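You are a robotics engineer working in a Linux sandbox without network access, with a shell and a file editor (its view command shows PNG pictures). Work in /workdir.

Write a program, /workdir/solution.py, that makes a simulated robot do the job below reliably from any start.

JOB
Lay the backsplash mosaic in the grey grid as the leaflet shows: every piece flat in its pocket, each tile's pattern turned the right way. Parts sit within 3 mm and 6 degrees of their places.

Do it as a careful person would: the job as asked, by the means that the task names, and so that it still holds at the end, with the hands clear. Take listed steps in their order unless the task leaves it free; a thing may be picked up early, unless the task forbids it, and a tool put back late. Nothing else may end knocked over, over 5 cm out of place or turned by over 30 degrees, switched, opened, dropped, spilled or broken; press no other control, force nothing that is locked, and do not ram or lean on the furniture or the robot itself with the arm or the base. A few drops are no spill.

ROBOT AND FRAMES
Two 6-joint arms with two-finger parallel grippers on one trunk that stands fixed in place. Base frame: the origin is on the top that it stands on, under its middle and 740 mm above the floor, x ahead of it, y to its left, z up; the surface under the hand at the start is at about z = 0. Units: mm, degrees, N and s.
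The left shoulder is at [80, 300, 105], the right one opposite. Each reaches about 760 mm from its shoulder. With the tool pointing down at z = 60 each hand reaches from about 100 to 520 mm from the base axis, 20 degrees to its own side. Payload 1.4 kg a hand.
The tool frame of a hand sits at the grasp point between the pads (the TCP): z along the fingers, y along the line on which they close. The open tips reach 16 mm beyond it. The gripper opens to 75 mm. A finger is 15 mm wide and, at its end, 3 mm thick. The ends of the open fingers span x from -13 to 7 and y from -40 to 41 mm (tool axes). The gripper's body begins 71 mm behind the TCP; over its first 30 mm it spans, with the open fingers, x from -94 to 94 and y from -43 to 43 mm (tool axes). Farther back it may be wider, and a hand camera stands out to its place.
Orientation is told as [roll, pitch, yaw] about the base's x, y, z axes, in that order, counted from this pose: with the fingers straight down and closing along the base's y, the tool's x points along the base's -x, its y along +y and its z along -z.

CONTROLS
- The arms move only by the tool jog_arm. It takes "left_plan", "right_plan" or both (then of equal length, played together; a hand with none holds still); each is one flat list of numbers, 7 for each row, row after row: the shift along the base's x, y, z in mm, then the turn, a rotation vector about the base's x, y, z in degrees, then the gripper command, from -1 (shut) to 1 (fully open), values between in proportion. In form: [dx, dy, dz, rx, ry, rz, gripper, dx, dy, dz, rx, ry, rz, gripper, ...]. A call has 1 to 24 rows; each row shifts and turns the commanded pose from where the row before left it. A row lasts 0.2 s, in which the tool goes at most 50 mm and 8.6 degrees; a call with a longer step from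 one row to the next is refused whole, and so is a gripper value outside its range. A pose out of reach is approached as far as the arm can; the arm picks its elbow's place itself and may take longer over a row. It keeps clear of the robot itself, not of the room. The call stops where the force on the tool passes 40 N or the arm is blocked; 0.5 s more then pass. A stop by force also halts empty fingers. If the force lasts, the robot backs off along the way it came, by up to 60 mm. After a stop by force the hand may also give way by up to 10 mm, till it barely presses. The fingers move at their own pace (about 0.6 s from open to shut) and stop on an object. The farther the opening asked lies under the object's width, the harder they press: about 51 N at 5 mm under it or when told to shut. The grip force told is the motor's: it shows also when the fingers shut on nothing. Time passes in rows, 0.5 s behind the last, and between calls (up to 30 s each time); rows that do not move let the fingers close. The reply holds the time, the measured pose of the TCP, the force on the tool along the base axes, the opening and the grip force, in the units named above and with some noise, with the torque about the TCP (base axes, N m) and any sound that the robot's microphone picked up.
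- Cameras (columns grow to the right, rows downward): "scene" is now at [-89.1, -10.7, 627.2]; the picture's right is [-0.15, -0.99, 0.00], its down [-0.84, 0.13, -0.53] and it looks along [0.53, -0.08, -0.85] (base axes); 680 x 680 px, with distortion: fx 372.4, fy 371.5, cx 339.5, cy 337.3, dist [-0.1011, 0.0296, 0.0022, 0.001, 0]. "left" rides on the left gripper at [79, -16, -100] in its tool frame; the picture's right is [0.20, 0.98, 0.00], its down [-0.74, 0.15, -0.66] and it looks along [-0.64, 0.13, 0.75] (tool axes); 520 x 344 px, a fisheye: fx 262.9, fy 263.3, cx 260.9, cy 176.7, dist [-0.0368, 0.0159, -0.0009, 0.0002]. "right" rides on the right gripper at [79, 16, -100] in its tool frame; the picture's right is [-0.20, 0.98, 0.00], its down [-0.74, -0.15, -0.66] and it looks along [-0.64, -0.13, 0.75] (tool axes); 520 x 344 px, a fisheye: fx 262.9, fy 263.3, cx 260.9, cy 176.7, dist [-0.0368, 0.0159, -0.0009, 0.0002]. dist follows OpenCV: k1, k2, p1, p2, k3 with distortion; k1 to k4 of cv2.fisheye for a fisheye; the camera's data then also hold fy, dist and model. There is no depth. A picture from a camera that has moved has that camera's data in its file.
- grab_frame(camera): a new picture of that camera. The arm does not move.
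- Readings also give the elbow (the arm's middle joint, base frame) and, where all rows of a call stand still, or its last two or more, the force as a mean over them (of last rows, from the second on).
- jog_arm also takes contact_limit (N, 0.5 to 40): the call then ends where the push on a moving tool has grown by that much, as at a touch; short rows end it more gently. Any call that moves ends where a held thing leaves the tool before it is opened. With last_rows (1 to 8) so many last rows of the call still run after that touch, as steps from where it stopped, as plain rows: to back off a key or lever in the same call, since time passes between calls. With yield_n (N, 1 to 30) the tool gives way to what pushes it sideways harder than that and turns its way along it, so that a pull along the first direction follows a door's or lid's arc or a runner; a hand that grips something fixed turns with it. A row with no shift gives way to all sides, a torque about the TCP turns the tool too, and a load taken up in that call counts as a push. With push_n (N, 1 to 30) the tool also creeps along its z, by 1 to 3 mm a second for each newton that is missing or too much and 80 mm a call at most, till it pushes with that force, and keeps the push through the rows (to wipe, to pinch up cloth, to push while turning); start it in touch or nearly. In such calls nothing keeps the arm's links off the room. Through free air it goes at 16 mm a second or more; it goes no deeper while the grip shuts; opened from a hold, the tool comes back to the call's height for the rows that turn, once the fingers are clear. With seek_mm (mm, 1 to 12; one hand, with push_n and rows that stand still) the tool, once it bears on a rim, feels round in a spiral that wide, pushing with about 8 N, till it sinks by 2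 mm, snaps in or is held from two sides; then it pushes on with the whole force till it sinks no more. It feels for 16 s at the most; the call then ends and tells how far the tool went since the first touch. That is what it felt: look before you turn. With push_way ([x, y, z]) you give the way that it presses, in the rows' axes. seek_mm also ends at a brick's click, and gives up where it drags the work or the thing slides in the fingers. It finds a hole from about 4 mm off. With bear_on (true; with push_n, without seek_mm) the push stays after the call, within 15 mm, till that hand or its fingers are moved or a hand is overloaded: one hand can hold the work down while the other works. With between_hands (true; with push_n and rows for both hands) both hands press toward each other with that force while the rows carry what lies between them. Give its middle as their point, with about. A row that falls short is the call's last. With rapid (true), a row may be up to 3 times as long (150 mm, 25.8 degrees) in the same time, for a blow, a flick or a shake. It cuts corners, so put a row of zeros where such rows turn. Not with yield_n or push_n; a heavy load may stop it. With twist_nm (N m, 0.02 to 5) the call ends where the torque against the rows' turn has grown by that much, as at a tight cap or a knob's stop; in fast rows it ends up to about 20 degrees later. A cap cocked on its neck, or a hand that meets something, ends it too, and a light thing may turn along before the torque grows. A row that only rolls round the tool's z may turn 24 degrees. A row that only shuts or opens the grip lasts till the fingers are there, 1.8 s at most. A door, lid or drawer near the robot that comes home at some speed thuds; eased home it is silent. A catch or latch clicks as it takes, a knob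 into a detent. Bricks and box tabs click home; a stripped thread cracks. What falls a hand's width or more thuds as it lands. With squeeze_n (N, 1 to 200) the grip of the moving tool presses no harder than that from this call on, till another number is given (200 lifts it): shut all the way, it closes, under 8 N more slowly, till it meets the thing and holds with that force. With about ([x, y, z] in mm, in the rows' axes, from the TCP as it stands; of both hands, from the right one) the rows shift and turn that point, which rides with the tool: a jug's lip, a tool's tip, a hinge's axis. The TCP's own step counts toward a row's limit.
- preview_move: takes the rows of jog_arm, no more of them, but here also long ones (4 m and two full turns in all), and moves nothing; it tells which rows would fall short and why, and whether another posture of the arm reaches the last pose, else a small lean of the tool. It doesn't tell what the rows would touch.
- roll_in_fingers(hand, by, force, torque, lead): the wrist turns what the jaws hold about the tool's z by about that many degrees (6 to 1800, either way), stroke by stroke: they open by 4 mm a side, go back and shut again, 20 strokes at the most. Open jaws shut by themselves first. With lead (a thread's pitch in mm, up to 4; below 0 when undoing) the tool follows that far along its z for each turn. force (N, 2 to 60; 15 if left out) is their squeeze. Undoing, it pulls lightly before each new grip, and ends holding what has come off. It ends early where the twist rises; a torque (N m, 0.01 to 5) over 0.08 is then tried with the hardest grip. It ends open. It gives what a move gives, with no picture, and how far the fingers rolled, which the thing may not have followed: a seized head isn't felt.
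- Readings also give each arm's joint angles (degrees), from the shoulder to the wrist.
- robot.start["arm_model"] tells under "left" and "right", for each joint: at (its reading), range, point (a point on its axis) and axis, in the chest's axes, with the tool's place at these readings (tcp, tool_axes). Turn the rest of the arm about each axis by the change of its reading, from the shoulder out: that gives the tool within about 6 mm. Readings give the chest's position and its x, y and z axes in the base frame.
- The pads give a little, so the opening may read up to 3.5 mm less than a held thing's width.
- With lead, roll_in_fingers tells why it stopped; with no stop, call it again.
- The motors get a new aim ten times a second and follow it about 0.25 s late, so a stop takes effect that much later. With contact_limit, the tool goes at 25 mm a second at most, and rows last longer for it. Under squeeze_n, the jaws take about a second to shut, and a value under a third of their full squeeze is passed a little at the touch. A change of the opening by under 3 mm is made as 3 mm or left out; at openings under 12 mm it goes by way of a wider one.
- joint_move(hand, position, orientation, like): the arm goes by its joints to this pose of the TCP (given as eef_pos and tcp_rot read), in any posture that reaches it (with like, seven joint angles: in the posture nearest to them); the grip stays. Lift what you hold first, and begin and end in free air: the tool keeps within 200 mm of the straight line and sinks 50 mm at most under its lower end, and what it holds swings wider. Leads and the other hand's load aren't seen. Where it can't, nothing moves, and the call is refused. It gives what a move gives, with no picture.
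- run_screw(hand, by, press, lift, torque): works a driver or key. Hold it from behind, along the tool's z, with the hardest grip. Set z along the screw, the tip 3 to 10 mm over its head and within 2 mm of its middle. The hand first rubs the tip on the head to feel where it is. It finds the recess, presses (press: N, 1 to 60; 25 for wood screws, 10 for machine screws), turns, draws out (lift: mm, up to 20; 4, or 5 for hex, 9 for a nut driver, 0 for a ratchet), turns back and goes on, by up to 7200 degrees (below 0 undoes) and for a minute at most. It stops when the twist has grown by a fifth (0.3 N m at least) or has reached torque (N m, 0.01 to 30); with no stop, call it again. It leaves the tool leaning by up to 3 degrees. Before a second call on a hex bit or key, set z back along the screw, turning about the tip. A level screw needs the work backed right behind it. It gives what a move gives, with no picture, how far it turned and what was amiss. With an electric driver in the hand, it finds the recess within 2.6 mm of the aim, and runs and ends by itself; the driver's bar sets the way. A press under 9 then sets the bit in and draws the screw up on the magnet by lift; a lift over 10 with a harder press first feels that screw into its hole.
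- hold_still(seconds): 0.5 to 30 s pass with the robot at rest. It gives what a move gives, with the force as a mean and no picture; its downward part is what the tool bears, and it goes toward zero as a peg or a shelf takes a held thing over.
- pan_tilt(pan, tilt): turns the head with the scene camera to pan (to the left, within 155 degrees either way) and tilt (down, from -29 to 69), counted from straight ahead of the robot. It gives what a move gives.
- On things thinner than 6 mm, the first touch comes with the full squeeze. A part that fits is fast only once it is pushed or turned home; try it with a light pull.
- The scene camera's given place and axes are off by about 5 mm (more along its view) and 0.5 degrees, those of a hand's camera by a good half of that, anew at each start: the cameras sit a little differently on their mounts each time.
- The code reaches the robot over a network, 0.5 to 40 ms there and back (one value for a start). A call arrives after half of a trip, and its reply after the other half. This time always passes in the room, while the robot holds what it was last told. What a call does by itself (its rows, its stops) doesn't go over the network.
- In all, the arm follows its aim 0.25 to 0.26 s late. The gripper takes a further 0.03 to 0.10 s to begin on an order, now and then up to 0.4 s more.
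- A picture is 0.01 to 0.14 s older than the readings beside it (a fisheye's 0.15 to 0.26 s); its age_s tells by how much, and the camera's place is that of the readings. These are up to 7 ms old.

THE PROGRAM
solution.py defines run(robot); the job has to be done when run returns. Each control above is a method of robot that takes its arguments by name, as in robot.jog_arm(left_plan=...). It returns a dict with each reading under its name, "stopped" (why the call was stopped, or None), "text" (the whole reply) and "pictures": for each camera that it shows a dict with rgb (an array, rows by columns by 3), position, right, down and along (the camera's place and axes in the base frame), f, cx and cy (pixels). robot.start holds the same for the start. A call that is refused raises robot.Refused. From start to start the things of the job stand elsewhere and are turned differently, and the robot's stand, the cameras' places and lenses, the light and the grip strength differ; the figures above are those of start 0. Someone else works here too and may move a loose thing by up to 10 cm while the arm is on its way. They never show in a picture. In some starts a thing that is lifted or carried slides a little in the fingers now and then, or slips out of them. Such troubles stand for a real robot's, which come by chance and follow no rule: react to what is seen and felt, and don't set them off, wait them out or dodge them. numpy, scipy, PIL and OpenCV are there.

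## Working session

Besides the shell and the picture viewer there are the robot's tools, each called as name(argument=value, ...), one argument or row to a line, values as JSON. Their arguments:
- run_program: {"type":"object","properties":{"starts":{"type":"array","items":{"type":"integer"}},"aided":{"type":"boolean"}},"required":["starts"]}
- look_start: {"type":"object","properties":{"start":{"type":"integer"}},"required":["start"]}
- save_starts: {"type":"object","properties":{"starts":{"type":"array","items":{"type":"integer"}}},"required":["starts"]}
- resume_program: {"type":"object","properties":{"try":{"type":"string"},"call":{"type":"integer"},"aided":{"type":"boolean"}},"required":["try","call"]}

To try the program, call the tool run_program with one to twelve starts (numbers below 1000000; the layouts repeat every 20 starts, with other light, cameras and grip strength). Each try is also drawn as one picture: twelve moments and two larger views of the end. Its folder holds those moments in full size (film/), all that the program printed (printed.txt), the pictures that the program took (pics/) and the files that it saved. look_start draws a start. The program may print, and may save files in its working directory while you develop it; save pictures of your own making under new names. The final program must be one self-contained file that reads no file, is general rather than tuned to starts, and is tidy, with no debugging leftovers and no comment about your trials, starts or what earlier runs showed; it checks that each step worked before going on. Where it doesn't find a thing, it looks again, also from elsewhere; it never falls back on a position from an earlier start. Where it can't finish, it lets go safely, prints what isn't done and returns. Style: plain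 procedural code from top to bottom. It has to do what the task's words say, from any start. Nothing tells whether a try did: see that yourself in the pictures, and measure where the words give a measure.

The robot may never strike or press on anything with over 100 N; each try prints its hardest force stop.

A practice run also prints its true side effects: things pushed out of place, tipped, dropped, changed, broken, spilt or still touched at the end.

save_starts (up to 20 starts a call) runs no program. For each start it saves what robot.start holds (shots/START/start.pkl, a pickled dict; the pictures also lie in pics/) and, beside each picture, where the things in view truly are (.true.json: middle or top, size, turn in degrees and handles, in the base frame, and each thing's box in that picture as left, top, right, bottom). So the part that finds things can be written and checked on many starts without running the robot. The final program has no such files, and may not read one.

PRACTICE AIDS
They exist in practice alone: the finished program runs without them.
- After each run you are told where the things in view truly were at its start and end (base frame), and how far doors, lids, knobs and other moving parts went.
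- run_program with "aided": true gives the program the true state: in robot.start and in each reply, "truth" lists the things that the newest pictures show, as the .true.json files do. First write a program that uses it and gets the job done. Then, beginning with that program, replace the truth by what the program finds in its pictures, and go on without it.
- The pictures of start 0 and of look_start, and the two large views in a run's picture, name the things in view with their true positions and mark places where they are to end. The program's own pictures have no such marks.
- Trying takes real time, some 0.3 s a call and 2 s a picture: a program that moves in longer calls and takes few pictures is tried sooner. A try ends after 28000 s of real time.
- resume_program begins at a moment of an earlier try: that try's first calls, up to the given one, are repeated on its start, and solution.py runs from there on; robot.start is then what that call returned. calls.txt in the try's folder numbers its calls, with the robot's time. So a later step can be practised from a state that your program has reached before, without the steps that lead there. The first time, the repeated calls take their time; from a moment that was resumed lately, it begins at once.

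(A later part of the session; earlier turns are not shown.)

View /workdir/pics/a.png

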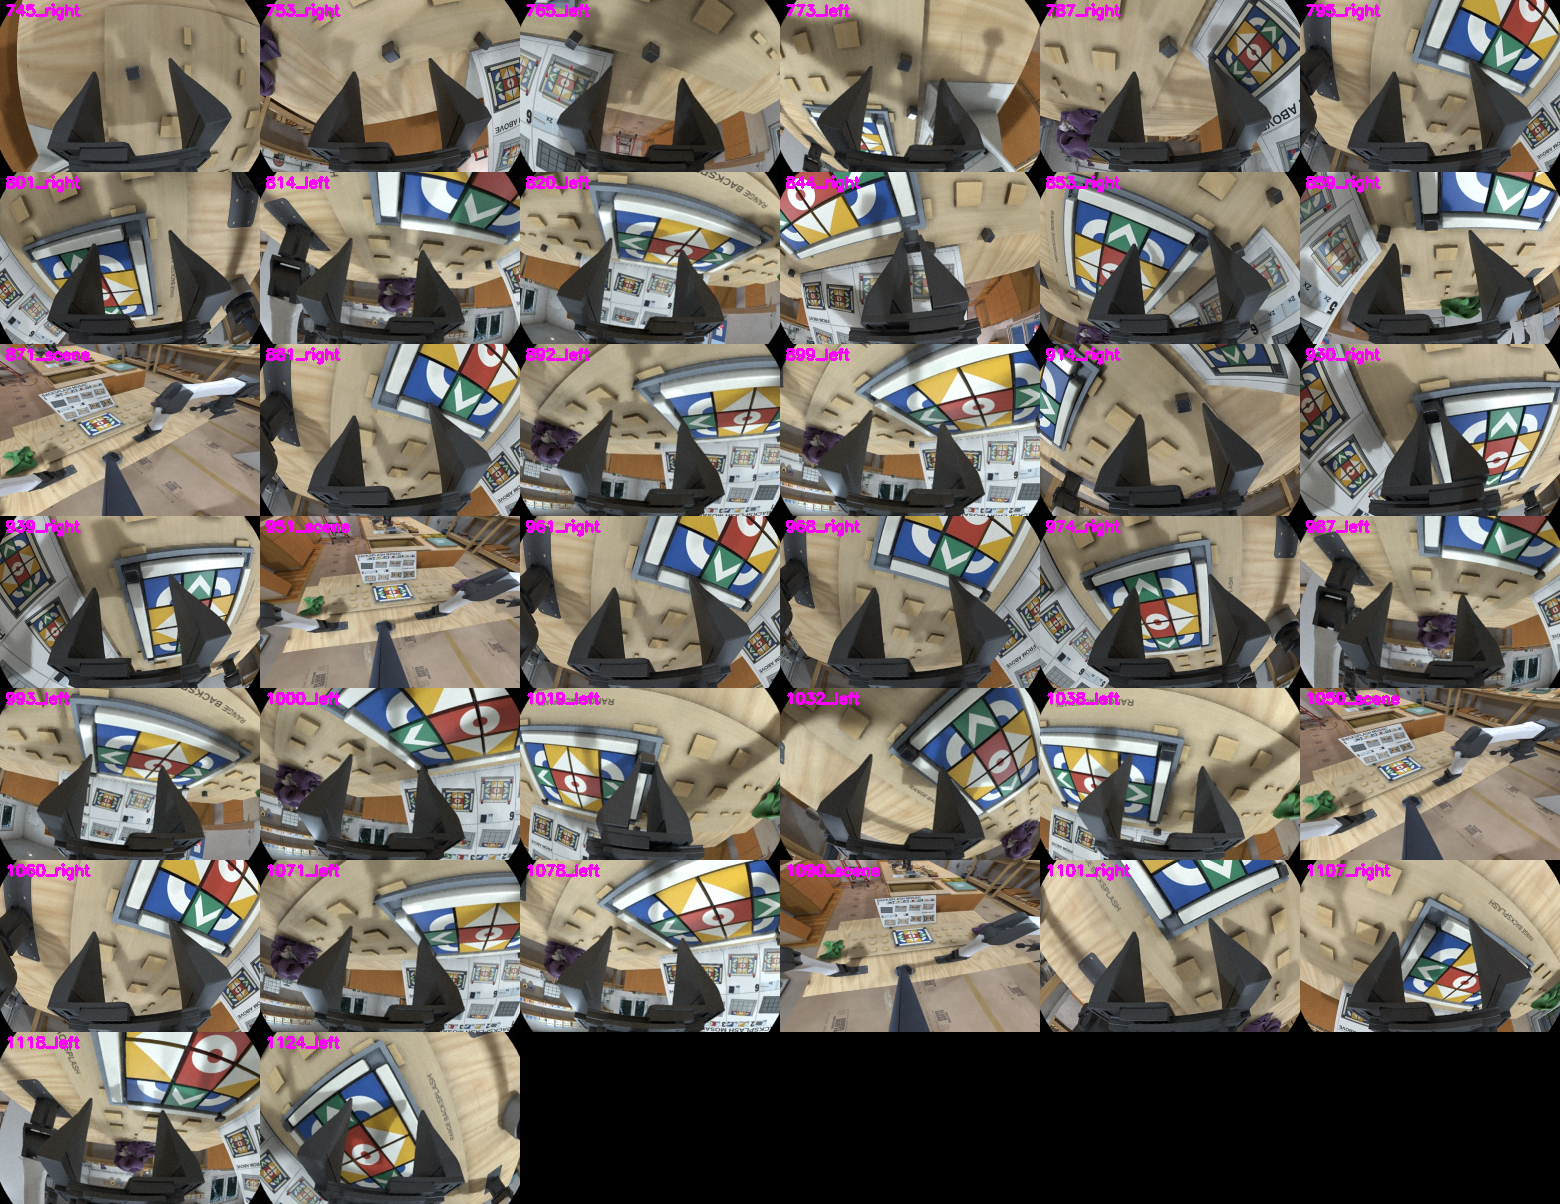

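```bash
cd /workdir; cat dev/heads.py; cat dev/show.py; sed -n 1,200p src/b_vision.py
```

```text
import sys;sys.path.insert(0,'dev')
import lib,json,os
from lib import *
def picture(f):
    j=json.load(open(f[:-4]+'.json'));j['rgb']=cv2.imread(f)[...,::-1].copy();return j
def cached():
    return pickle.load(open('dev/heads.pkl','rb'))
def getv(f,pose):
    v=view_of(picture(f));v['pose']=pose;return v
if __name__=='__main__':
    out=cached() if os.path.exists('dev/heads.pkl') else {}
    for run in sorted(glob.glob('runs/*'),reverse=True):
        s=int(run.split('start')[1])
        fs=[f for f in sorted(glob.glob(run+'/pics/0[0-3]?_scene.png')) if '000_' not in f][1:4]
        if s in out or not fs:continue
        job=dict(things=[]);lib.head_views=lambda job:[view_of(picture(f)) for f in fs]
        if not find_grid(job):print('no grid',run);continue
        vs=[]
        for f in fs:
            v=view_of(picture(f));fit=align_things([v],job['things'],[0],v['pose'][:3,3],spread(6,6,6,.6,.6,.6),(8,5,3,2))
            vs.append((f,inverse(fit['motion'])@v['pose'] if fit and fit['share']>.6 else v['pose']))
        out[s]=dict(things=job['things'],views=vs)
    pickle.dump(out,open('dev/heads.pkl','wb'));print(len(out),sum(len(o['views']) for o in out.values()))
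import sys;sys.path.insert(0,'dev')
from lib import *
def load(run):return pickle.load(open(f'{run}/notes.pkl','rb'))
def picfile(run,n):
    return sorted((f for f in glob.glob(f'{run}/pics/*.png') if not f.split('/')[-1].startswith('000')),key=lambda f:int(f.split('/')[-1].split('_')[0]))[n-1]
def getview(run,rec):
    v=dict(rec['view']);v['rgb']=cv2.imread(picfile(run,v['number']))[...,::-1].copy();v['image']=v['rgb'].astype(np.float32);v['clear']=np.ones(v['rgb'].shape[:2],np.uint8);return v
if __name__=='__main__':
    run=sys.argv[1];N=load(run);sc=float(sys.argv[2]);ims=[]
    for a in sys.argv[3:]:
        n=int(a.rstrip('r'));R=[r for r in N if r['view'].get('number')==n]
        rgb=cv2.imread(picfile(run,n))[...,::-1].copy()
        im=overlay(dict(rgb=rgb),[] if a.endswith('r') else [r['fit'] for r in R],sc)
        if rgb.shape[0]==344:im=im[:int(250*sc)]
        cv2.putText(im,a,(5,20),0,0.7,(255,0,255),2);ims.append(im)
    c=1 if len(ims)==1 or sc>1.7 else 2 if sc>1 or len(ims)<5 else 3
    while len(ims)%c:ims.append(ims[0]*0)
    cv2.imwrite('pics/a.png',np.vstack([np.hstack(ims[i:i+c]) for i in range(0,len(ims),c)])[...,::-1])
# ---------------------------------------------------------------- pictures

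def view_of(picture):
    """A picture with the pose that its camera reports and a map of the pixels that can be used."""
    pose = pose_with_axes(picture['position'], [picture['right'], picture['down'], picture['along']])
    image = picture['rgb'].astype(np.float32)
    return dict(picture, pose=pose, image=image, clear=np.ones(image.shape[:2], np.uint8))


def project(view, points):
    """Pixels of points of the base frame. Points far outside the view land off the picture."""
    x, y, z = np.moveaxis(apply(inverse(view['pose']), points), -1, 0)
    k, off_axis = view['dist'], np.hypot(x, y) + 1e-9
    if view['model'] == 'fisheye':
        angle = np.minimum(np.arctan2(off_axis, z), 1.5)
        scale = angle * np.polyval([k[3], k[2], k[1], k[0], 1], angle ** 2) / off_axis
        u, v = x * scale, y * scale
    else:
        z = np.maximum(z, off_axis / 2)
        x, y = x / z, y / z
        r2 = x * x + y * y
        scale = np.polyval([k[4], k[1], k[0], 1], r2)
        u = x * scale + 2 * k[2] * x * y + k[3] * (r2 + 2 * x * x)
        v = y * scale + 2 * k[3] * x * y + k[2] * (r2 + 2 * y * y)
    return np.stack([view['f'] * u + view['cx'], view['fy'] * v + view['cy']], -1)


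def sample(image, pixels, method=cv2.INTER_LINEAR):
    return cv2.remap(image, pixels.astype(np.float32), None, method)


def disc(radius):
    return cv2.getStructuringElement(cv2.MORPH_ELLIPSE, (2 * radius + 1, 2 * radius + 1))


@lru_cache(64)
def finger_hulls(gap):
    """Points all over each convex part of the two fingers, in tool axes."""
    parts = [(np.array(part) + (0, gap / 2, 0)) * (1, side, 1) for part in FINGER_PARTS for side in (-1, 1)]
    return [filled(part, 3) for part in parts]


def mask_hand(view, mount, gap):
    """Strike the fingers, the gripper and the fisheye's dark corners from the usable pixels."""
    hidden = np.zeros_like(view['clear'])
    for points in finger_hulls(gap):
        pixels = project(dict(view, pose=mount), points).round().astype(np.int32)
        cv2.fillConvexPoly(hidden, cv2.convexHull(pixels), 1)
    rows, columns = np.indices(hidden.shape)
    hidden[(np.hypot(columns - view['cx'], rows - view['cy']) > view['f']) | (rows > view['cy'] + 105)] = 1
    hidden[:1], hidden[:, :1], hidden[:, -1:] = 1, 1, 1
    view['clear'] = 1 - cv2.dilate(hidden, disc(3))


def tones(colours):
    """Brightness and two hues on a log scale, where light and colour cast only add a constant."""
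    mix = np.array([[0.2, 0.2, 0.2], [1, -1, 0], [0.35, 0.35, -0.7]])
    return (np.log(np.maximum(colours, 0) + 15) @ mix.T).astype(np.float32)


def strip_faults(view, kind, pose):
    """In how many ways this isn't such a strip: it is whiter than either side, and goes on as far as its kind does."""
    along = np.r_[8:70:12, SIZE['long'][0] / 2 - np.array([12, 9, 6])]
    rows = [[(side * x, y, 0) for x in along] for y in (0, -24, 24) for side in (-1, 1)]
    pixels = project(view, apply(pose, rows))
    seen = tones(sample(view['image'], pixels)).reshape(3, 2, -1, 3)
    (middle, left, right), lead = seen[..., 2], ((seen[0] - seen[1:]) @ PALENESS).min(0)
    clear = sample(view['clear'], pixels, cv2.INTER_NEAREST).reshape(3, 2, -1) > 0
    goes_on = np.median(middle[:, -3:], 1) < np.median(middle[:, :-3]) + 0.08
    goes_on |= np.median(lead[:, -3:], 1) > max(0.06, 0.5 * np.median(lead[:, :-3]))
    whiter = (np.minimum(left, right) > middle + 0.04)[clear.all(0)]
    wrong_ends = np.where(clear[0, :, -3:].all(1), goes_on != (kind == 'long'), 0.2).sum()
    return wrong_ends + (whiter.sum() < 0.4 * len(whiter))


def strip_cover(view, pose, along):
    """For these places along a strip: 1 where it is paler than both its sides, -1 where it isn't, 0 where hidden."""
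    near, options = np.sign(apply(inverse(pose), view['pose'][:3, 3])[1]), []
    rows = [[(x, y, z) for x in along] for y, z in ((0, 0), (15 * near, BOARD - STAND - 15), (-15 * near, 0))]
    for aside, turn in product(range(-12, 13, 3), np.linspace(-4.5, 4.5, 7)):
        pixels = project(view, apply(pose @ level_pose((0, aside, 0), turn), rows))
        seen = tones(sample(view['image'], pixels))
        clear = sample(view['clear'], pixels, cv2.INTER_NEAREST).all(0)
        lead = ((seen[0] - seen[1:]) @ PALENESS).min(0)
        options.append((np.clip(lead, 0, 0.25) @ clear, lead, clear))
    _, lead, clear = max(options, key=lambda option: option[0])
    core = lead[clear & (np.abs(along) < 50)]
    usual = np.median(core) if len(core) > 5 else 0
    return clear * np.clip(lead / (0.35 * usual) - 1, -1, 1) if usual > 0.05 else 0 * along


def strip_brightness(view, kind, pose):
    """By how much a strip's top is brighter than what lies beside it."""
    rows = [[(x, y, 0) for x in np.linspace(-0.45, 0.45, 20) * SIZE[kind][0]] for y in (0, -24, 24)]
    pixels = project(view, apply(pose, rows))
    brightness = tones(sample(view['image'], pixels))[..., 0]
    clear = sample(view['clear'], pixels, cv2.INTER_NEAREST) > 0
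    top, beside = brightness[0][clear[0]], brightness[1:][clear[1:]]
    return np.median(top) - np.median(beside) if len(top) and len(beside) else 0


def slid_to_end(view, kind, pose, doubt):
    """A strip's pose slid along itself, by not much more than the doubt, until its near end fits the picture.

    The brightness falls in two steps there: from the top to the end face, and from that to the dark grid.
    """
    side, slides, fit = np.sign(apply(inverse(pose), view['pose'][:3, 3])[0]), np.arange(-12, 12, 0.2), 0
    for z, weight in ((-0.4, 1), (-13.5, 2)):
        rows = [[(side * (SIZE[kind][0] / 2 - 0.2 + slide), y, z) for slide in slides] for y in range(-4, 5, 2)]
        pixels = project(view, apply(pose, rows))
        fall = -gaussian_filter1d(tones(sample(view['image'], pixels))[..., 0].mean(0), 2, order=1)
        fit = fit + weight * np.maximum(fall, 0) ** 0.7 * (pixels[..., 1].min(0) > 5)
    return pose @ pose_of((side * slides[np.argmax(fit * np.exp(-0.5 * (slides / doubt) ** 2))], 0, 0))


def search(view, kind, centre, radius):
    """Level poses near the centre at which the picture looks like a thing of this kind: (score, pose), best first."""
    size = 2 * np.array(GRID_OUTSIDE) if kind == 'grid' else SIZE[kind][:2]
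    length, eye = np.hypot(*size), view['pose'][:3, 3]
    step = 1.5 if kind in CORNERS else 2 if kind in TILES else 3 if kind in STRIPS else 5
    margin, reach = 5 if kind in CORNERS else 4, int(radius / step)
    half = int((length / 2 + 15) / step) + margin

    def plane(n):
        return np.asarray(centre) + step * np.moveaxis(np.mgrid[-n:n + 1, -n:n + 1, 0:1], 0, -1)[:, :, 0]

    def spectrum(a):
        return rfft2(a.astype(np.float32), shape, axes=(0, 1))

    def sums(spectra):
        return irfft2(spectra, shape, axes=(0, 1))[:2 * reach + 1, :2 * reach + 1]

    pixels = project(view, plane(half + reach))
    shape = (next_fast_len(len(pixels), True),) * 2
    blur = max(0.3, 0.4 * step * view['f'] / np.linalg.norm(eye - centre))
    image = tones(sample(cv2.GaussianBlur(view['image'], None, blur), pixels))
    clear = sample(view['clear'], pixels, cv2.INTER_NEAREST)
    f_clear, f_image = spectrum(clear), spectrum(clear[..., None] * image)
    f_square = spectrum(clear * (image ** 2).sum(2))
    rays = unit(plane(half) - eye).reshape(-1, 3)
    yaws = np.arange(0, SYMMETRY[kind], 15 if length < 100 else 3) - 90
    scores = []
    for yaw in yaws:
        who, colour, _ = trace(eye, rays, [dict(kind=kind, pose=level_pose(centre, yaw))])
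        body = (who == 0).astype(np.uint8).reshape(2 * half + 1, -1)
        weight = body + cv2.dilate(body, disc(margin))
        model = tones(cv2.GaussianBlur(colour.reshape(*body.shape, 3), None, 0.6))
        f_weight, f_model = spectrum(weight).conj(), spectrum(weight[..., None] * model).conj()
        count = np.maximum(sums(f_clear * f_weight), 1)
        seen, expected = sums(f_image * f_weight[..., None]), sums(f_clear[..., None] * f_model)
        both = sums((f_image * f_model).sum(2)) - (seen * expected).sum(2) / count
        in_image = sums(f_square * f_weight) - (seen ** 2).sum(2) / count
        in_model = sums(f_clear * spectrum(weight * (model ** 2).sum(2)).conj()) - (expected ** 2).sum(2) / count
        in_model = np.maximum(in_model, 0.1)
        scale = np.sqrt(np.maximum(in_image, 0.15 * in_model) * in_model)
        scores.append(both / scale * np.clip(count / weight.sum() / 0.3 - 1, 0, 1))
    best, turn = np.max(scores, 0).astype(np.float32), yaws[np.argmax(scores, 0)]
    peaks = np.argwhere((best >= cv2.dilate(best, disc(3))) & (best > 0.35))
    found = [(float(best[i, j]), level_pose(plane(reach)[i, j], turn[i, j])) for i, j in peaks]
    if kind in STRIPS:
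        found = [(score - 0.25 * strip_faults(view, kind, pose), pose) for score, pose in found]
    return sorted(found, key=lambda match: -match[0])[:6]


def edge_pixels(view, points, ways, across):
    """Pixels of edge samples, and the edges' normals in the picture on the side of 'across'."""
    pixels = project(view, points)
    tangent = unit(project(view, points + 0.2 * ways) - pixels)
    normal = np.c_[-tangent[:, 1], tangent[:, 0]]
    return pixels, normal * np.sign(((project(view, points + 0.2 * across) - pixels) * normal).sum(1))[:, None]


def edge_samples(eye, thing):
    """A thing's edge samples in the base frame: point, direction, depth in its box, trust, and whether it's a rib."""
    samples, axes = outline(thing['kind']), thing['pose'][:3, :3].T
    points, ways, bulge = apply(thing['pose'], samples[:, :3]), samples[:, 3:6] @ axes, samples[:, 6:9] @ axes
    # A rounded edge is seen where the rays graze it, or else as a crease along its middle.
    across, radius = unit(np.cross(points - eye, ways)), np.linalg.norm(bulge, axis=1)
    sideways, forward = (across * bulge).sum(1), (np.cross(across, ways) * bulge).sum(1)
    angle = np.degrees(np.arctan2(np.abs(sideways), forward)) * (radius > 0)
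    points = points + np.where(angle[:, None] < 45, bulge, across * (np.sign(sideways) * radius)[:, None])
    depth = 0.45 * radius + np.linalg.norm(STRIP_RIM) * (thing['kind'] in STRIPS)
    # A face that is seen very obliquely mirrors the background, so its far edge doesn't show.
    return np.c_[points, ways, depth, samples[:, 9:]][angle < 120]


def visible_edges(view, things, chosen):
    """The edge samples of the chosen things that show in the picture and can't be mistaken for their neighbours."""
    eye = view['pose'][:3, 3]
    parts = [edge_samples(eye, things[index]) for index in chosen]
    samples = np.c_[np.vstack(parts), np.repeat(chosen, [len(part) for part in parts])]
    samples = samples[sample(view['clear'], project(view, samples[None, :, :3]), cv2.INTER_NEAREST)[0] > 0]
    if len(samples) == 0:
        return dict(points=samples)
    points, ways, (depth, trust, rib, owner) = samples[:, :3], samples[:, 3:6], samples[:, 6:].T
    rays, distance = unit(points - eye), np.linalg.norm(points - eye, axis=1)
    across = np.cross(rays, ways)
    steps = np.array([-5, -2.5, -0.15, 0, 0.15, 2.5, 5])[:, None]
    fan = unit(rays + (steps / view['f'] + np.sign(steps) * depth / distance)[..., None] * unit(across))
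    who, colour, far = (a.reshape(7, len(rays), *a.shape[1:]) for a in trace(eye, fan.reshape(-1, 3), things))
```

```bash
cd /workdir; sed -n 200,439p src/b_vision.py
```

```text
    who, colour, far = (a.reshape(7, len(rays), *a.shape[1:]) for a in trace(eye, fan.reshape(-1, 3), things))
    # Beside a piece, the grid's floor lies in shadow.
    colour[(who == 0) & (owner > 0) & (eye[2] + far * fan[..., 2] < RIM - 0.5)] *= 0.5
    change, beside = colour[4] - colour[2], np.diff(colour, axis=0)[[0, 1, 4, 5]]
    contrast = np.linalg.norm(change, axis=1)
    distinct = ((np.linalg.norm(beside[1:3], axis=2) < 0.5 * contrast).all(0)
                & ((beside * change).sum(2) < 0.6 * contrast ** 2).all(0) & (contrast > 40))
    shows = (far[3] > distance - 4) & (who[[2, 4]] == owner).any(0) & (np.linalg.norm(across, axis=1) > 0.25)
    keep = shows & np.where(rib, (who[1:6] == owner).all(0) & (across[:, 2] < 0.25 * rays[:, 2]), distinct)
    pixels, normal = edge_pixels(view, points[keep], ways[keep], unit(across[keep]))
    trust = trust * np.where((owner > 0) & (len(chosen) > 1), 0.3, 1)
    return dict(points=points[keep], pixels=pixels, normal=normal, trust=trust[keep], rib=rib[keep] > 0,
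                owner=owner[keep],  # DEBUG
                before=colour[2][keep], after=colour[4][keep], inner=(who[2] == who[4])[keep])


def measure_edges(view, edges, reach):
    """How far along its normal each edge lies from where it is expected, in pixels, and how strong it is."""
    def slope(profile):
        return (profile[:, 4:] + profile[:, 3:-1] - profile[:, 1:-3] - profile[:, :-4]) / 2

    steps, normal = np.arange(-reach - 2, reach + 2.1, 0.5), edges['normal']
    pixels = edges['pixels'][:, None] + steps[:, None] * normal[:, None]
    tangent = np.c_[-normal[:, 1], normal[:, 0]][:, None]
    profile = np.mean([sample(view['image'], pixels + t * tangent, cv2.INTER_CUBIC) for t in (-1.2, 0, 1.2)], 0)
    profile, steps, rows = np.maximum(profile, 0), steps[2:-2], np.arange(len(normal))
    before, after = edges['before'], edges['after']
    change = unit(after) - unit(before)
    same_hue = np.linalg.norm(change, axis=1) < 0.16
    plain = same_hue | (np.maximum(before[:, 2], after[:, 2]) > 200)
    change[plain] = (after - before)[plain] * (0.6, 0.8, 1)
    # A rib's flank shows as a dark line, which is a rising edge of the profile's slope.
    rib = edges['rib']
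    profile[rib], change[rib] = np.maximum(128 + 5 * gaussian_filter1d(profile[rib], 2.5, axis=1, order=1), 0), 1
    score = (slope(profile) * unit(change)[:, None]).sum(2)
    # Which of a thing's own faces is the brighter depends on the light.
    crease = same_hue & edges['inner'] & ~rib
    score[crease] = np.maximum(score[crease], -0.7 * score[crease])
    middle = score[:, 2:-2]
    peaks = np.where((middle >= score[:, 1:-3]) & (middle > score[:, 3:-1]) & (middle > 3), middle, 0)
    at = np.argmax(peaks * np.exp(-0.5 * (steps[2:-2] / (reach + 0.5)) ** 2), axis=1)
    strength = peaks[rows, at]

    # Blur acts on the light itself, so the exact place is taken with the gamma undone.
    light = slope((profile / 255) ** 2.2)
    light = (light * unit(light[rows, at + 2])[:, None]).sum(2)
    at = at + 1 + np.argmax([light[rows, at + k] for k in (1, 2, 3)], axis=0)
    a, b, c = light[rows, at - 1], light[rows, at], light[rows, at + 1]
    return steps[at] + np.clip(0.25 * (a - c) / np.minimum(a - 2 * b + c, -1e-9), -0.75, 0.75), strength


def edge_equations(view, edges, reach, pivot):
    """For each edge sample: how it moves with a motion about the pivot, its offset, strength and trust."""
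    points = edges['points']
    if len(points) == 0:
        return np.zeros((0, 9))
    moved = project(view, points + 0.1 * np.eye(3)[:, None]) - edges['pixels']
    gradient = (moved * edges['normal']).sum(2).T / 0.1
    offset, strength = measure_edges(view, edges, reach)
    return np.c_[gradient, np.radians(np.cross(points - pivot, gradient)), offset, strength, edges['trust']]


def align(views, edges_after, pivot, covariance, reaches, start=np.zeros(6)):
    """The motion about the pivot that brings a model's edges onto those of the pictures.

    edges_after(view, motion) gives the model's edge samples; the covariance tells how far it may be expected to move.
    Gives the motion, its remaining covariance and the number and share of the edges that were found, or None.
    """
    x, prior = np.array(start, float), np.linalg.inv(covariance)
    for reach in reaches:
        edges = [edges_after(view, motion_about(pivot, x)) for view in views]
        table = np.vstack([edge_equations(*seen, reach, pivot + x[:3]) for seen in zip(views, edges)])
        if len(table) < 6:
            return None
        design, (offset, strength, trust) = table[:, :6], table[:, 6:].T
        # Neighbouring samples share their errors, hence the large variance of a single one.
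        certainty = trust / (0.8 ** 2 + (10 / (strength + 1e-3)) ** 2)
        # From afar, only the clearest edges can be told from their neighbours.
        certainty *= trust == 1 if reach > 6 else 1
        change = np.zeros(6)
        for width in np.geomspace(reach, max(0.6, reach / 4), 5):
            weight = certainty / (1 + ((offset - design @ change) / width) ** 2) ** 2
            information = design.T @ (design * weight[:, None]) + prior
            change = np.linalg.solve(information, design.T @ (weight * offset) - prior @ x)
        x = x + change
    found = (np.abs(offset - design @ change) < 1) & (strength > 0)
    return dict(motion=motion_about(pivot, x), covariance=np.linalg.inv(information), count=int(found.sum()),
                edges=dict(offset=offset, rest=offset - design @ change, strength=strength, **{k: np.concatenate([e[k] for e in edges if k in e]) for k in ('pixels', 'normal', 'trust')}, view=np.repeat([v.get('number', 0) for v in views], [len(e['points']) for e in edges])), x=x,  # DEBUG
                share=np.average(found, weights=trust))


def align_things(views, things, chosen, pivot, covariance, reaches, start=np.zeros(6)):
    """Align the chosen things as one rigid group, while the others only hide and back them."""
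    def edges_after(view, motion):
        moved = [dict(t, pose=motion @ t['pose']) if i in chosen else t for i, t in enumerate(things)]
        return visible_edges(view, moved, chosen)

    return align(views, edges_after, pivot, covariance, reaches, start)


def corner_scores(views, kind, turns, places):
    """How well a corner piece fits the pictures at each of these poses: about 1 where it lies, and below 0.5 elsewhere.

    Its glossy faces mirror their surroundings, so all that is asked is that they are smooth and end at their borders.
    """
    (rows, normals), total, weights = probes(kind), 0, 2 * len(views)
    normals, borders = normals @ turns.transpose(0, 2, 1), rows[:, 0, 1] @ turns.transpose(0, 2, 1) + places[:, None]
    for view in views:
        facing = (normals * unit(view['pose'][:3, 3] - borders)).sum(2)
        weight = np.clip((facing - 0.15) / 0.35, 0, 1) * (0.3 + 0.7 * np.maximum(normals[..., 2], 0) ** 2)
        guess, border = np.nonzero(weight)
        pixels = project(view, rows[border].reshape(-1, 15, 3) @ turns[guess].transpose(0, 2, 1) + places[guess, None])
        weight = weight[guess, border] * sample(view['clear'], pixels, cv2.INTER_NEAREST).all(1)
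        profile = sample(view['tones'], pixels).reshape(-1, 5, 3, 3).mean(2)
        change = np.diff(profile, axis=1) * np.outer((1.25, 1, 1, 1), (27, 10, 14))
        # The rounded rim is mostly brighter than the face.
        change[:, 0, 0] *= np.where(change[:, 0, 0] > 0, 0.6, 1)
        busy = 1 - 1 / (1 + (change ** 2).sum(2))
        total = total + np.bincount(guess, weight * (busy[:, 0] - busy[:, 2:].mean(1)), len(places))
        weights = weights + np.bincount(guess, weight, len(places))
    return 2.7 * total / weights


def align_corner(views, things, kind, pose, covariance):
    """The pose near this one at which a corner piece fits best, and its score, by a random search that narrows down."""
    random, root, half = np.random.default_rng(0), np.linalg.cholesky(covariance), np.array(SIZE[kind]) / 2
    views = [dict(view, tones=cv2.GaussianBlur(tones(view['image']), None, 0.85)) for view in views]
    # Only on the grid is the height of the ground known well enough to keep the piece above it.
    ground = heights_under(apply(pose, footprint(kind)), things).min()
    ground = ground - 0.2 if ground > BOARD else -np.inf
    stride = np.minimum(0.5, np.array([1.2, 1.2, 1.2, 6, 6, 5]) / np.sqrt(np.diag(covariance)))
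    kept, scores = np.zeros((0, 6)), []
    tries = random.normal(size=(600, 6)) @ root.T * np.linspace(0, 1.2, 600)[:, None]
    for step in range(11):
        turns = Rotation.from_rotvec(tries[:, 3:], degrees=True).as_matrix() @ pose[:3, :3]
        height = turns[:, 2, 2] * half[2] + np.abs(turns[:, 2]) @ (half - CORNER_ROUNDING) + CORNER_ROUNDING
        tries[:, 2] = np.maximum(tries[:, 2], ground + height - pose[2, 3])
        unlikely = 0.005 * (np.linalg.solve(root, tries.T) ** 2).sum(0)
        scores = np.r_[scores, corner_scores(views, kind, turns, pose[:3, 3] + tries[:, :3]) - unlikely]
        best = np.argsort(-scores)[:int(3 + 30 * 0.7 ** step)]
        kept, scores = np.vstack([kept, tries])[best], scores[best]
        tries = random.choice(kept, 200) + random.normal(size=(200, 6)) @ root.T * stride * 0.76 ** step
    return motion_about(pose[:3, 3], kept[0]) @ pose, scores[0]


def whiteness(view, things):
    """Two maps of a hand's picture: what is white though none of these things is white there, and what isn't white."""
    rows, columns = np.indices(view['clear'].shape)[:, ::2, ::2]
    flat = np.dstack([(columns - view['cx']) / view['f'], (rows - view['cy']) / view['fy']])
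    angles = np.linspace(0, 1.5, 60)
    angle = np.interp(np.linalg.norm(flat, axis=2), angles * np.polyval([*view['dist'][3::-1], 1], angles ** 2), angles)
    rays = np.dstack([unit(flat) * np.sin(angle)[..., None], np.cos(angle)]) @ view['pose'][:3, :3].T
    who, colour, _ = trace(view['pose'][:3, 3], rays.reshape(-1, 3), things)
    who, colour = who.reshape(rows.shape), colour.reshape(rays.shape)
    # The light and the camera's colour cast show in how the known things differ from their own colours.
    seen = tones(cv2.GaussianBlur(view['image'], None, 0.8))
    ground = (view['clear'][::2, ::2] > 0) & (who != 1) & (rays[..., 2] < -0.4)
    off = seen - np.median((seen[::2, ::2] - tones(colour))[ground], axis=0) - tones(np.array(COLOUR['long']))
    off = (np.minimum(off, (0, np.inf, np.inf)) - (0, 0, 0.02)) / (0.35, 0.06, 0.07)
    white = np.clip(2.5 * np.exp(-0.5 * (off ** 2).sum(2)) - 0.5, 0, 1)
    known = (colour[..., 2] > 190) | np.isin(who, [i for i, thing in enumerate(things) if thing['kind'] in STRIPS])
    known = cv2.resize(cv2.dilate(known.astype(np.float32), disc(1)), white.shape[::-1])
    return (np.dstack([white * (1 - known), 1 - white]) * view['clear'][..., None]).astype(np.float32)


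def strip_scores(views, kind, poses, count=50):
    """How much unexplained white a strip covers at each of these poses (x, y, z, pitch, yaw), less what isn't white."""
    along = ((np.arange(count) + 0.5) / count - 0.5) * SIZE[kind][0]
    beyond = np.sign(along) * (SIZE[kind][0] / 2 + 12) + along / 4
    # Rows of points on the top, beyond the ends and on the sides: x, y, z, normal, and what either map counts for.
    rows = [(along, y, -0.3, (0, 0, 1), (0.25, -0.25)) for y in (-6, -2, 2, 6)]
    rows += [(beyond, 0, -3, (0, 0, 1), (-0.3, 0))]
    rows += [(along, 8 * side, z, (0, side, 0), (0.33, -0.05)) for side in (-1, 1) for z in (-4, -11)]
    turns = Rotation.from_euler('yz', poses[:, 3:], degrees=True).as_matrix().transpose(0, 2, 1)
    points = np.array([(x, row[1], row[2]) for row in rows for x in row[0]]) @ turns + poses[:, None, :3]
    normals, worth, total = np.array([row[3] for row in rows]) @ turns, np.array([row[4] for row in rows]), 0
    for view in views:
        # Each face counts by how much it hides of the ground.
        sight = view['pose'][:3, 3] - poses[:, :3]
        sight = sight / sight[:, 2:] * ((view['pose'][2, 3] - 30) / sight[:, 2:]) ** 2
        areas = np.clip((normals * sight[:, None]).sum(2), 0, [2] * 5 + [0.8] * 4)
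        values = sample(view['white'], project(view, points)).reshape(len(poses), -1, count, 2).mean(2)
        total = total + ((values * worth).sum(2) * areas).sum(1)
    return total / len(views)


def find_strip(views, things, kind, pose):
    """The pose at which a strip best explains the white in the pictures, by a random search that narrows down.

    Its score is about 1 on wood, 0.5 on the mosaic, and below 0.2 where no strip of this length lies.
    """
    def changed(poses, changes):
        shifts = Rotation.from_euler('yz', poses[:, 3:], degrees=True).apply(changes[:, :3])
        return np.clip(poses + np.c_[shifts, changes[:, 3:]], start - reach, start + reach)

    random, slides = np.random.default_rng(0), np.outer(np.linspace(-30, 30, 40), (1, 0, 0, 0, 0))
    start, reach = np.r_[pose[:2, 3], 33, 0, yaw_of(pose)], np.array([150, 150, 19, 20, 180])
    views = [dict(view, white=whiteness(view, things)) for view in views]
    changes = random.normal(size=(5000, 5)) * (60, 60, 7, 4, 50)
    changes[:, [0, 1, 4]] *= np.linspace(0, 1.2, 5000)[:, None] ** 0.7
    tries, kept, scores = changed(np.tile(start, (5000, 1)), changes), np.zeros((0, 5)), []
    for step in range(14):
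        unlikely = 0.0004 * np.linalg.norm((tries - start)[:, :2], axis=1) + 0.003 * np.abs(tries[:, 3])
        rough = strip_scores(views, kind, tries) if step else strip_scores(views, kind, tries, 10) - 0.1
        scores = np.r_[scores, rough - unlikely]
        best = np.argsort(-scores)[:int(2 + 40 * 0.7 ** step)]
        kept, scores = np.vstack([kept, tries])[best], scores[best]
        changes = np.vstack([slides * 0.85 ** step, random.normal(size=(200, 5)) * (14, 4, 4, 4, 4) * 0.78 ** step])
        tries = changed(random.choice(kept, len(changes)), changes)
    slid = changed(np.tile(kept[0], (len(slides), 1)), slides)
    covered = {other: strip_scores(views, other, slid).max() * SIZE[other][0] for other in STRIPS}
    pose = level_pose(kept[0, :3], kept[0, 4]) @ pose_of(turn=(0, kept[0, 3], 0))
    return pose, scores[0] * (covered[kind] > max(covered.values()) - 15)


def find_mount(view, nominal):
    """The camera's true pose on the hand, from the outline of the open fingers, or None."""
    view = dict(view, pose=nominal)
    parts = []
    for side in (-1, 1):
        for a, b, outward in FINGER_EDGES:
            a, b = (np.array([a, b]) + (0, OPEN / 2, 0)) * (1, side, 1)
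            samples = line(a, b, 0.3 if a[2] - b[2] > 50 else 1)
            parts.append(np.c_[samples, np.tile((0, side * outward, 0), (len(samples), 1))])
        samples = line((6.02, side * OPEN / 2, 16), (6.02, side * (OPEN / 2 + 2.92), 16), margin=0.95)
        parts.append(np.c_[samples, np.tile((0, 0, 1), (len(samples), 1))])
    samples = np.vstack(parts)
    never = np.zeros(len(samples), bool)

    def edges_after(view, motion):
        points = apply(motion, samples[:, :3])
        pixels, normal = edge_pixels(view, points, samples[:, 3:6], samples[:, 11:])
        return dict(points=points, pixels=pixels, normal=normal, trust=samples[:, 9], rib=never, inner=never,
                    before=np.full(points.shape, 40.0), after=np.full(points.shape, 210.0))

    fit = align([view], edges_after, nominal[:3, 3], spread(3, 3, 3, 0.2, 0.2, 0.2), (20, 14, 8, 5, 3, 2, 2))
    note('mount', view, fit)  # DEBUG
    return inverse(fit['motion']) @ nominal if fit and fit['share'] > 0.6 else None
```

```bash
cd /workdir; cat dev/lib.py; sed -n 1,140p src/a_base.py
```

```text
import glob,pickle,time,sys
def note(*a,**k):pass
note_corner=lambda *a:a[-1]
note_jog=note_settle=begin_notes=note;OFFSETS=[];DROPS=[];SKIP=lambda i:False
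_src=''.join(open(f).read() for f in sorted(glob.glob('/workdir/src/[a-y]_*.py')))
exec(compile(_src,'/tmp/all.py','exec'));open('/tmp/all.py','w').write(_src)
np.set_printoptions(precision=2,suppress=True,linewidth=170)
def _unused():pass
def overlay(view,fits,sc=2):
    im=cv2.resize(view['rgb'],None,fx=sc,fy=sc,interpolation=cv2.INTER_CUBIC)
    for f in fits:
        if not f:continue
        e=f['edges']
        for uv,n,o,r,st in zip(e['pixels'],e['normal'],e['offset'],e['rest'],e['strength']):
            q=(uv+n*(o-r)+0.5)*sc-0.5
            cv2.circle(im,tuple(np.round(q*16).astype(int).tolist()),14,(0,255,0) if abs(r)<0.5 and st>0 else (255,255,0) if abs(r)<1 and st>0 else (255,0,0),-1,cv2.LINE_AA,4)
    return im
"""Lay the backsplash mosaic of the leaflet in the grey grid.

The head camera finds the grid and the pieces. Each arm is then calibrated on the grid with its hand
camera, and every piece is picked, lowered into its pocket and checked under that camera.
Poses are 4 x 4 matrices in the base frame; units are mm and degrees.
"""
from functools import lru_cache
from itertools import combinations, permutations, product

import cv2
import numpy as np
from scipy.fft import irfft2, next_fast_len, rfft2
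from scipy.ndimage import gaussian_filter1d
from scipy.optimize import linear_sum_assignment, lsq_linear
from scipy.spatial.transform import Rotation

# The things of the job. A piece's frame lies in the middle of its top face, the grid's on its floor.
TILES = ('blue', 'yellow', 'green', 'red')
STRIPS = ('long', 'short')
CORNERS = ('corner', 'toppled')  # a corner piece that stands, and one that lies on its side
SIZE = {'long': (204, 16, 15), 'short': (152, 16, 15), 'corner': (16, 16, 19), 'toppled': (19, 16, 16),
        **{kind: (48, 48, 10) for kind in TILES}}
TILE_ROUNDING, CORNER_ROUNDING = 0.8, 1.5
STRIP_RIM = np.array([0.3, 0.3, 1.4])  # how far in and down from its edges a strip's bright top seems to end
SYMMETRY = {'grid': 180, 'long': 180, 'short': 180, 'corner': 90, 'toppled': 180, **{kind: 360 for kind in TILES}}
COLOUR = {'blue': (45, 80, 160), 'yellow': (215, 165, 45), 'green': (50, 135, 90), 'red': (175, 55, 50),
          'long': (220, 218, 205), 'short': (220, 218, 205), 'corner': (45, 45, 48), 'toppled': (45, 45, 48),
          'grid': (115, 130, 145), 'leaflet': (185, 190, 198), 'white': (225, 225, 215), 'wood': (180, 158, 115)}
SIDE_LIGHT = (0.64, 0.59, 0.48)
PALENESS = np.array([0.4, 0, -1])  # of tones: a strip is brighter and less yellow than wood
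BOARD, STAND, FLOOR, RIM = 12.0, 19.0, 16.0, 21.0
GRID_INSIDE, GRID_OUTSIDE, BOARD_OUTSIDE = (99.0, 125.1), (105.8, 131.9), (160, 435)
RIBS_X, RIBS_Y = (-78, -26, 26, 78), (-104, -52, 0, 52, 104)
LEAFLET, LEAFLET_TILT, LEAFLET_FOOT = (150, 211), 60, 4.7

# The leaflet's steps: kind, place in the grid and turn of each piece.
STEPS = (
    (('blue', 52, 78, 180), ('yellow', 52, 26, 180), ('yellow', 52, -26, 90), ('blue', 52, -78, 90)),
    (('green', 0, 78, 0), ('red', 0, 26, 180), ('red', 0, -26, 0), ('green', 0, -78, 180)),
    (('blue', -52, 78, -90), ('yellow', -52, 26, -90), ('yellow', -52, -26, 0), ('blue', -52, -78, 0)),
    (('short', 0, 114, 0), ('short', 0, -114, 0), ('long', 88, 0, 90), ('long', -88, 0, 90)),
    (('corner', 88, 114, 0), ('corner', 88, -114, 0), ('corner', -88, 114, 0), ('corner', -88, -114, 0)),
)

# The hand, in tool axes. The points of a finger and its slide are x, distance outward from its pad, and z.
DOWN = np.diag([-1.0, 1.0, -1.0])
OPEN = 75.0
FINGER_EDGES = (((6.02, 2.92, 16), (6.54, 7.42, -11.71), 1), ((6.54, 7.42, -11.71), (6.64, 21.13, -45), 1),
                ((-6.89, 0, 16), (-47.9, 0, -40), -1), ((6.02, 0, 16), (-6.89, 0, 16), -1))
FINGER_PARTS = (((6, 0, 16), (6, 3, 16), (-7, 0, 16), (-7, 3, 16),
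                 (7, 0, -12), (7, 7.5, -12), (-27, 0, -12), (-27, 6, -12)),
                ((7, 0, -12), (7, 7.5, -12), (-27, 0, -12), (-27, 6, -12), (7, 0, -48), (7, 26, -48),
                 (-52, 0, -48), (7, 0, -75), (7, 26, -75), (-52, 0, -75)))
FINGER_SLIDE = ((7, 26, -48), (-94, 26, -54), (-94, 26, -75), (-20, 35, -70))
HAND_BODY = ((20, 43, -71), (-94, 43, -71), (-94, 43, -101), (100, 32, -83), (100, 32, -115))
TIP = (-0.4, 0, 16)
JOINTS = [0, 1, 3, 4, 5, 6]
LAG = np.array([0.07, 0.22, 0.1, 0.33, 0.4, 0.55])  # by how much friction holds each joint back

# Heights: of the hand over a piece while it looks, of a carried piece's underside, and of things beside the board.
HOVER, CARRY, CLUTTER = 45, 47, 175


# ---------------------------------------------------------------- geometry

def pose_of(place=(0, 0, 0), turn=(0, 0, 0)):
    """The pose with this place and this rotation vector."""
    pose = np.eye(4)
    pose[:3, :3] = Rotation.from_rotvec(np.radians(turn)).as_matrix()
    pose[:3, 3] = place
    return pose


def pose_with_axes(place, axes):
    return pose_of(place, Rotation.from_matrix(np.transpose(axes)).as_rotvec(degrees=True))


def level_pose(place, yaw):
    return pose_of(place, (0, 0, yaw))


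def inverse(pose):
    return np.linalg.inv(pose)


def apply(pose, points):
    return np.asarray(points, float) @ pose[:3, :3].T + pose[:3, 3]


def difference(a, b):
    """Shift and rotation vector that lead from pose b to pose a."""
    turn = Rotation.from_matrix(a[:3, :3] @ b[:3, :3].T).as_rotvec()
    return np.r_[a[:3, 3] - b[:3, 3], np.degrees(turn)]


def motion_about(pivot, change):
    """The motion that shifts the pivot by change[:3] and turns about it by change[3:]."""
    motion = pose_of(turn=change[3:])
    motion[:3, 3] = pivot + change[:3] - motion[:3, :3] @ pivot
    return motion


def raised(pose, height):
    return pose_of((0, 0, height)) @ pose


def turned_towards(pose, reference, period):
    """The pose turned about its own z by whole periods, to come nearest to the reference."""
    turn = yaw_of(inverse(reference) @ pose)
    return pose @ level_pose((0, 0, 0), wrapped(turn, period) - turn)


def yaw_of(pose):
    return np.degrees(np.arctan2(pose[1, 0], pose[0, 0]))


def tilt_of(pose):
    return np.degrees(np.arccos(np.clip(pose[2, 2], -1, 1)))


def wrapped(angle, period=360):
    return (angle + period / 2) % period - period / 2


def unit(vectors):
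    return vectors / (np.linalg.norm(vectors, axis=-1, keepdims=True) + 1e-12)


def filled(corners, steps):
    """Points along all the lines between these corners."""
    corners = np.array(corners, float)
    shares = np.arange(1, steps // 2 + 1) / steps
    return np.vstack([(corners[:, None] * (1 - share) + corners * share).reshape(-1, 3) for share in shares])


def spread(*sigmas):
    return np.diag(np.square(sigmas, dtype=float))


# ---------------------------------------------------------------- what the things look like
```

```bash
cd /workdir; sed -n 140,273p src/a_base.py; sed -n 205,228p src/d_job.py
```

```text
# ---------------------------------------------------------------- what the things look like

def is_white(kind, x, y):
    """Where a tile's pattern is white."""
    if kind == 'blue':
        return np.abs(np.hypot(x - 24, y - 24) - 26.15) < 9.75
    if kind == 'red':
        return np.abs(np.hypot(x, y - 24) - 13.7) < 7.1
    if kind == 'yellow':
        return x + y > 6.05
    if kind == 'green':
        return (np.abs(x) < 20.1) & (y < 20 - 1.25 * np.abs(x)) & (y > 4.05 - 1.205 * np.abs(x))
    return np.zeros(np.shape(x), bool)


@lru_cache(None)
def blocks(kind):
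    """The boxes that a thing is made of, as lowest and highest corner."""
    if kind == 'leaflet':
        return [(-np.r_[LEAFLET, 0.5], np.r_[LEAFLET, 0])]
    if kind != 'grid':
        x, y, z = np.array(SIZE[kind]) * (0.5, 0.5, 1)
        return [(np.array([-x, -y, -z]), np.array([x, y, 0]))]
    (ix, iy), (ox, oy), rim = GRID_INSIDE, GRID_OUTSIDE, RIM - FLOOR
    corners = [((-ox, -oy, BOARD - FLOOR), (ox, oy, 0))]
    for s in (-1, 1):
        corners += [((s * ix, -oy, 0), (s * ox, oy, rim)), ((-ix, s * iy, 0), (ix, s * oy, rim))]
    return [(np.minimum(a, b), np.maximum(a, b)) for a, b in corners]


def line(a, b, trust=1.0, margin=2.0, spacing=2.2, rib=False, bulge=(0, 0, 0)):
    """Samples along an edge: point, direction, bulge, how far it can be trusted, and whether it is a rib's flank.

    The points of a rounded edge lie on its axis, and the bulge leads from there to the middle of the rounding.
    """
    a, b = np.array(a, float), np.array(b, float)
    length, way = np.linalg.norm(b - a), unit(b - a)
    along = np.linspace(margin, length - margin, max(3, int(length / spacing)))
    return np.c_[a + along[:, None] * way, np.tile(np.r_[way, bulge, trust, rib], (len(along), 1))]


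def rectangle(x, y, z, trust=1.0, spacing=2.2):
    corners = [(x, y, z), (-x, y, z), (-x, -y, z), (x, -y, z)]
    return [line(corners[i - 1], corners[i], trust, spacing=spacing) for i in range(4)]


def arc(x, y, radius, first, last, count):
    a = np.radians(np.linspace(first, last, count))
    return np.c_[x + radius * np.cos(a), y + radius * np.sin(a), 0 * a, -np.sin(a), np.cos(a),
                 np.tile((0, 0, 0, 0, 1, 0), (count, 1))]


@lru_cache(None)
def outline(kind):
    """Samples of all the edges of a thing. Edges at its foot lie in shadow and are trusted less."""
    if kind == 'grid':
        rim = RIM - FLOOR
        edges = rectangle(*GRID_OUTSIDE, rim, 1, 4) + rectangle(*GRID_INSIDE, rim, 0.9, 4)
        edges += rectangle(*GRID_OUTSIDE, BOARD - FLOOR, 0.1, 4)
        for s in (-1, 1):
            edges += [line((x + s, -104 * s, 1.65), (x + s, 104 * s, 1.65), 0.4, 5, 6, True) for x in RIBS_X]
            edges += [line((78 * s, y + s, 1.65), (-78 * s, y + s, 1.65), 0.4, 5, 6, True) for y in RIBS_Y]
        return np.vstack(edges)
    if kind == 'leaflet':
        return np.vstack(rectangle(*LEAFLET, 0, 1, 8))
    if kind in STRIPS:
        x, y, z = np.array(SIZE[kind]) * (0.5, 0.5, 0) - STRIP_RIM
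        return np.vstack([line((s * x, -y, z), (s * x, y, z), 1, 2.5, 1) for s in (-1, 1)]
                         + [line((-x, s * y, z), (x, s * y, z), 1, 4, 3.5) for s in (-1, 1)])
    half, middle, edges = np.array(SIZE[kind]) / 2 - TILE_ROUNDING, (0, 0, -SIZE[kind][2] / 2), []
    for axis, i, j in product(range(3), (-1, 1), (-1, 1)):
        way, side = np.roll((1, 0, 0), axis), np.roll((0, i, j), axis)
        edges.append(line(middle + half * (side - way), middle + half * (side + way), (0.15, 0.4, 1)[side[2] + 1],
                          1.2, 2.2 if half @ way > 10 else 1.2, bulge=TILE_ROUNDING * unit(side)))
    if kind == 'blue':
        edges += [arc(24, 24, 16.4, 188, 262, 10), arc(24, 24, 35.9, 184, 266, 22)]
    if kind == 'red':
        edges += [arc(0, 24, 6.6, 195, 345, 10), arc(0, 24, 20.8, 186, 354, 28)]
    if kind == 'yellow':
        edges += [line((-17.95, 24, 0), (24, -17.95, 0), margin=4)]
    if kind == 'green':
        for side in (-20.1, 20.1):
            edges += [line((0, 20, 0), (side, -5.1, 0)), line((0, 4.05, 0), (side, -20.2, 0), margin=3),
                      line((side, -5.1, 0), (side, -20.2, 0), margin=3)]
    return np.vstack(edges)


@lru_cache(None)
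def probes(kind):
    """For each half of each border of a corner piece's faces: five rows of points that lead inward, and the normal."""
    half, rows, normals = np.array(SIZE[kind]) / 2, [], []
    for (up, out, along), i, j, k in product(permutations(np.eye(3)), (-1, 1), (-1, 1), (-1, 1)):
        across = out @ half - np.array([1.3, 2.1, 3.1, 4.1, 5.1])[:, None, None]
        lengths = (along @ half - 2.2) * np.array([0.2, 0.55, 0.9])[:, None]
        rows.append(i * up * half + j * out * across + k * along * lengths - (0, 0, half[2]))
        normals.append(i * up)
    return np.array(rows), np.array(normals)


def footprint(kind):
    """Points all over a piece's underside."""
    return np.mgrid[-0.4:0.5:0.2, -0.4:0.5:0.2, -1:0].reshape(3, -1).T * SIZE[kind]


def trace(eye, rays, things):
    """For each ray from the eye: the index of the thing that it meets (or -1), the colour and the distance."""
    who, far = np.full(len(rays), -1), np.full(len(rays), 1e9)
    colour = np.tile(np.array(COLOUR['wood'], float), (len(rays), 1))
    for index, thing in enumerate(things):
        kind, back = thing['kind'], inverse(thing['pose'])
        origin, ways = apply(back, eye), rays @ back[:3, :3].T
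        near = np.flatnonzero(origin @ origin - (ways @ origin) ** 2 < np.sum(np.square(blocks(kind)[0][0])) + 99)
        ways = np.where(np.abs(ways[near]) < 1e-9, 1e-9, ways[near])
        for low, high in blocks(kind) if len(near) else ():
            t1, t2 = (low - origin) / ways, (high - origin) / ways
            entries = np.minimum(t1, t2)
            t = entries.max(1)
            hit = (t < np.maximum(t1, t2).min(1)) & (t > 0) & (t < far[near])
            face, point = entries[hit].argmax(1), origin + ways[hit] * t[hit, None]
            shade = np.where(face[:, None] == 2, 1, 0.6 if kind == 'grid' else SIDE_LIGHT) * COLOUR[kind]
            shade[(face == 2) & (point[:, 2] > -1) & is_white(kind, point[:, 0], point[:, 1])] = COLOUR['white']
            who[near[hit]], colour[near[hit]], far[near[hit]] = index, shade, t[hit]
    return who, colour, far


def heights_under(points, things):
    """Height of the highest of the things, or else of the board or the table, at each point."""
    eye = np.r_[points[:, :2].mean(0), 1e4]
    rays = unit(points - eye)
    far = trace(eye, rays, things)[2]
    on_board = (np.abs(apply(inverse(things[0]['pose']), points)[:, :2]) < BOARD_OUTSIDE).all(1)
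    return np.maximum(eye[2] + far * rays[:, 2], BOARD * on_board)


        if score > 0.4 and share > max(0.6, free_share - 0.15, 1.25 - score) and not mistaken(view, kind, pose):
            piece['pose'] = turned_towards(pose, piece['pose'], SYMMETRY[kind])
            return True
    return False


def look_round(job, arm, place, count):
    """Pictures of a place from up to so many sides."""
    here, stations = tool_pose(arm), []
    for turn in (0, 50, -50, 100, -100, 150, -150):
        yaw = np.degrees(np.arctan2(-here[0, 1], here[1, 1])) + turn
        options = []
        for back, lean in product((0, 40), (0, -15, 15, -30, 30)):
            pose = pointing_down((place[0] - back, place[1], max(66, place[2] + 34)), yaw, lean)
            if len(stations) < count and intrusion(job, pose, OPEN) < -8 and foot_room(arm, pose) > 8:
                options.append((back / 10 + abs(lean) / 10 + strain(job, arm, pose, OPEN), pose))
        cost, pose = min(options, key=lambda option: option[0], default=(np.inf, None))
        if cost < 18:
            stations.append((turn, pose))
    if stations:
        make_room(job, arm)
        rise(job, arm, max(64, place[2] + 30))
    return [look(job, arm) for _, pose in sorted(stations) if move(job, arm, pose, OPEN, 2)]
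```

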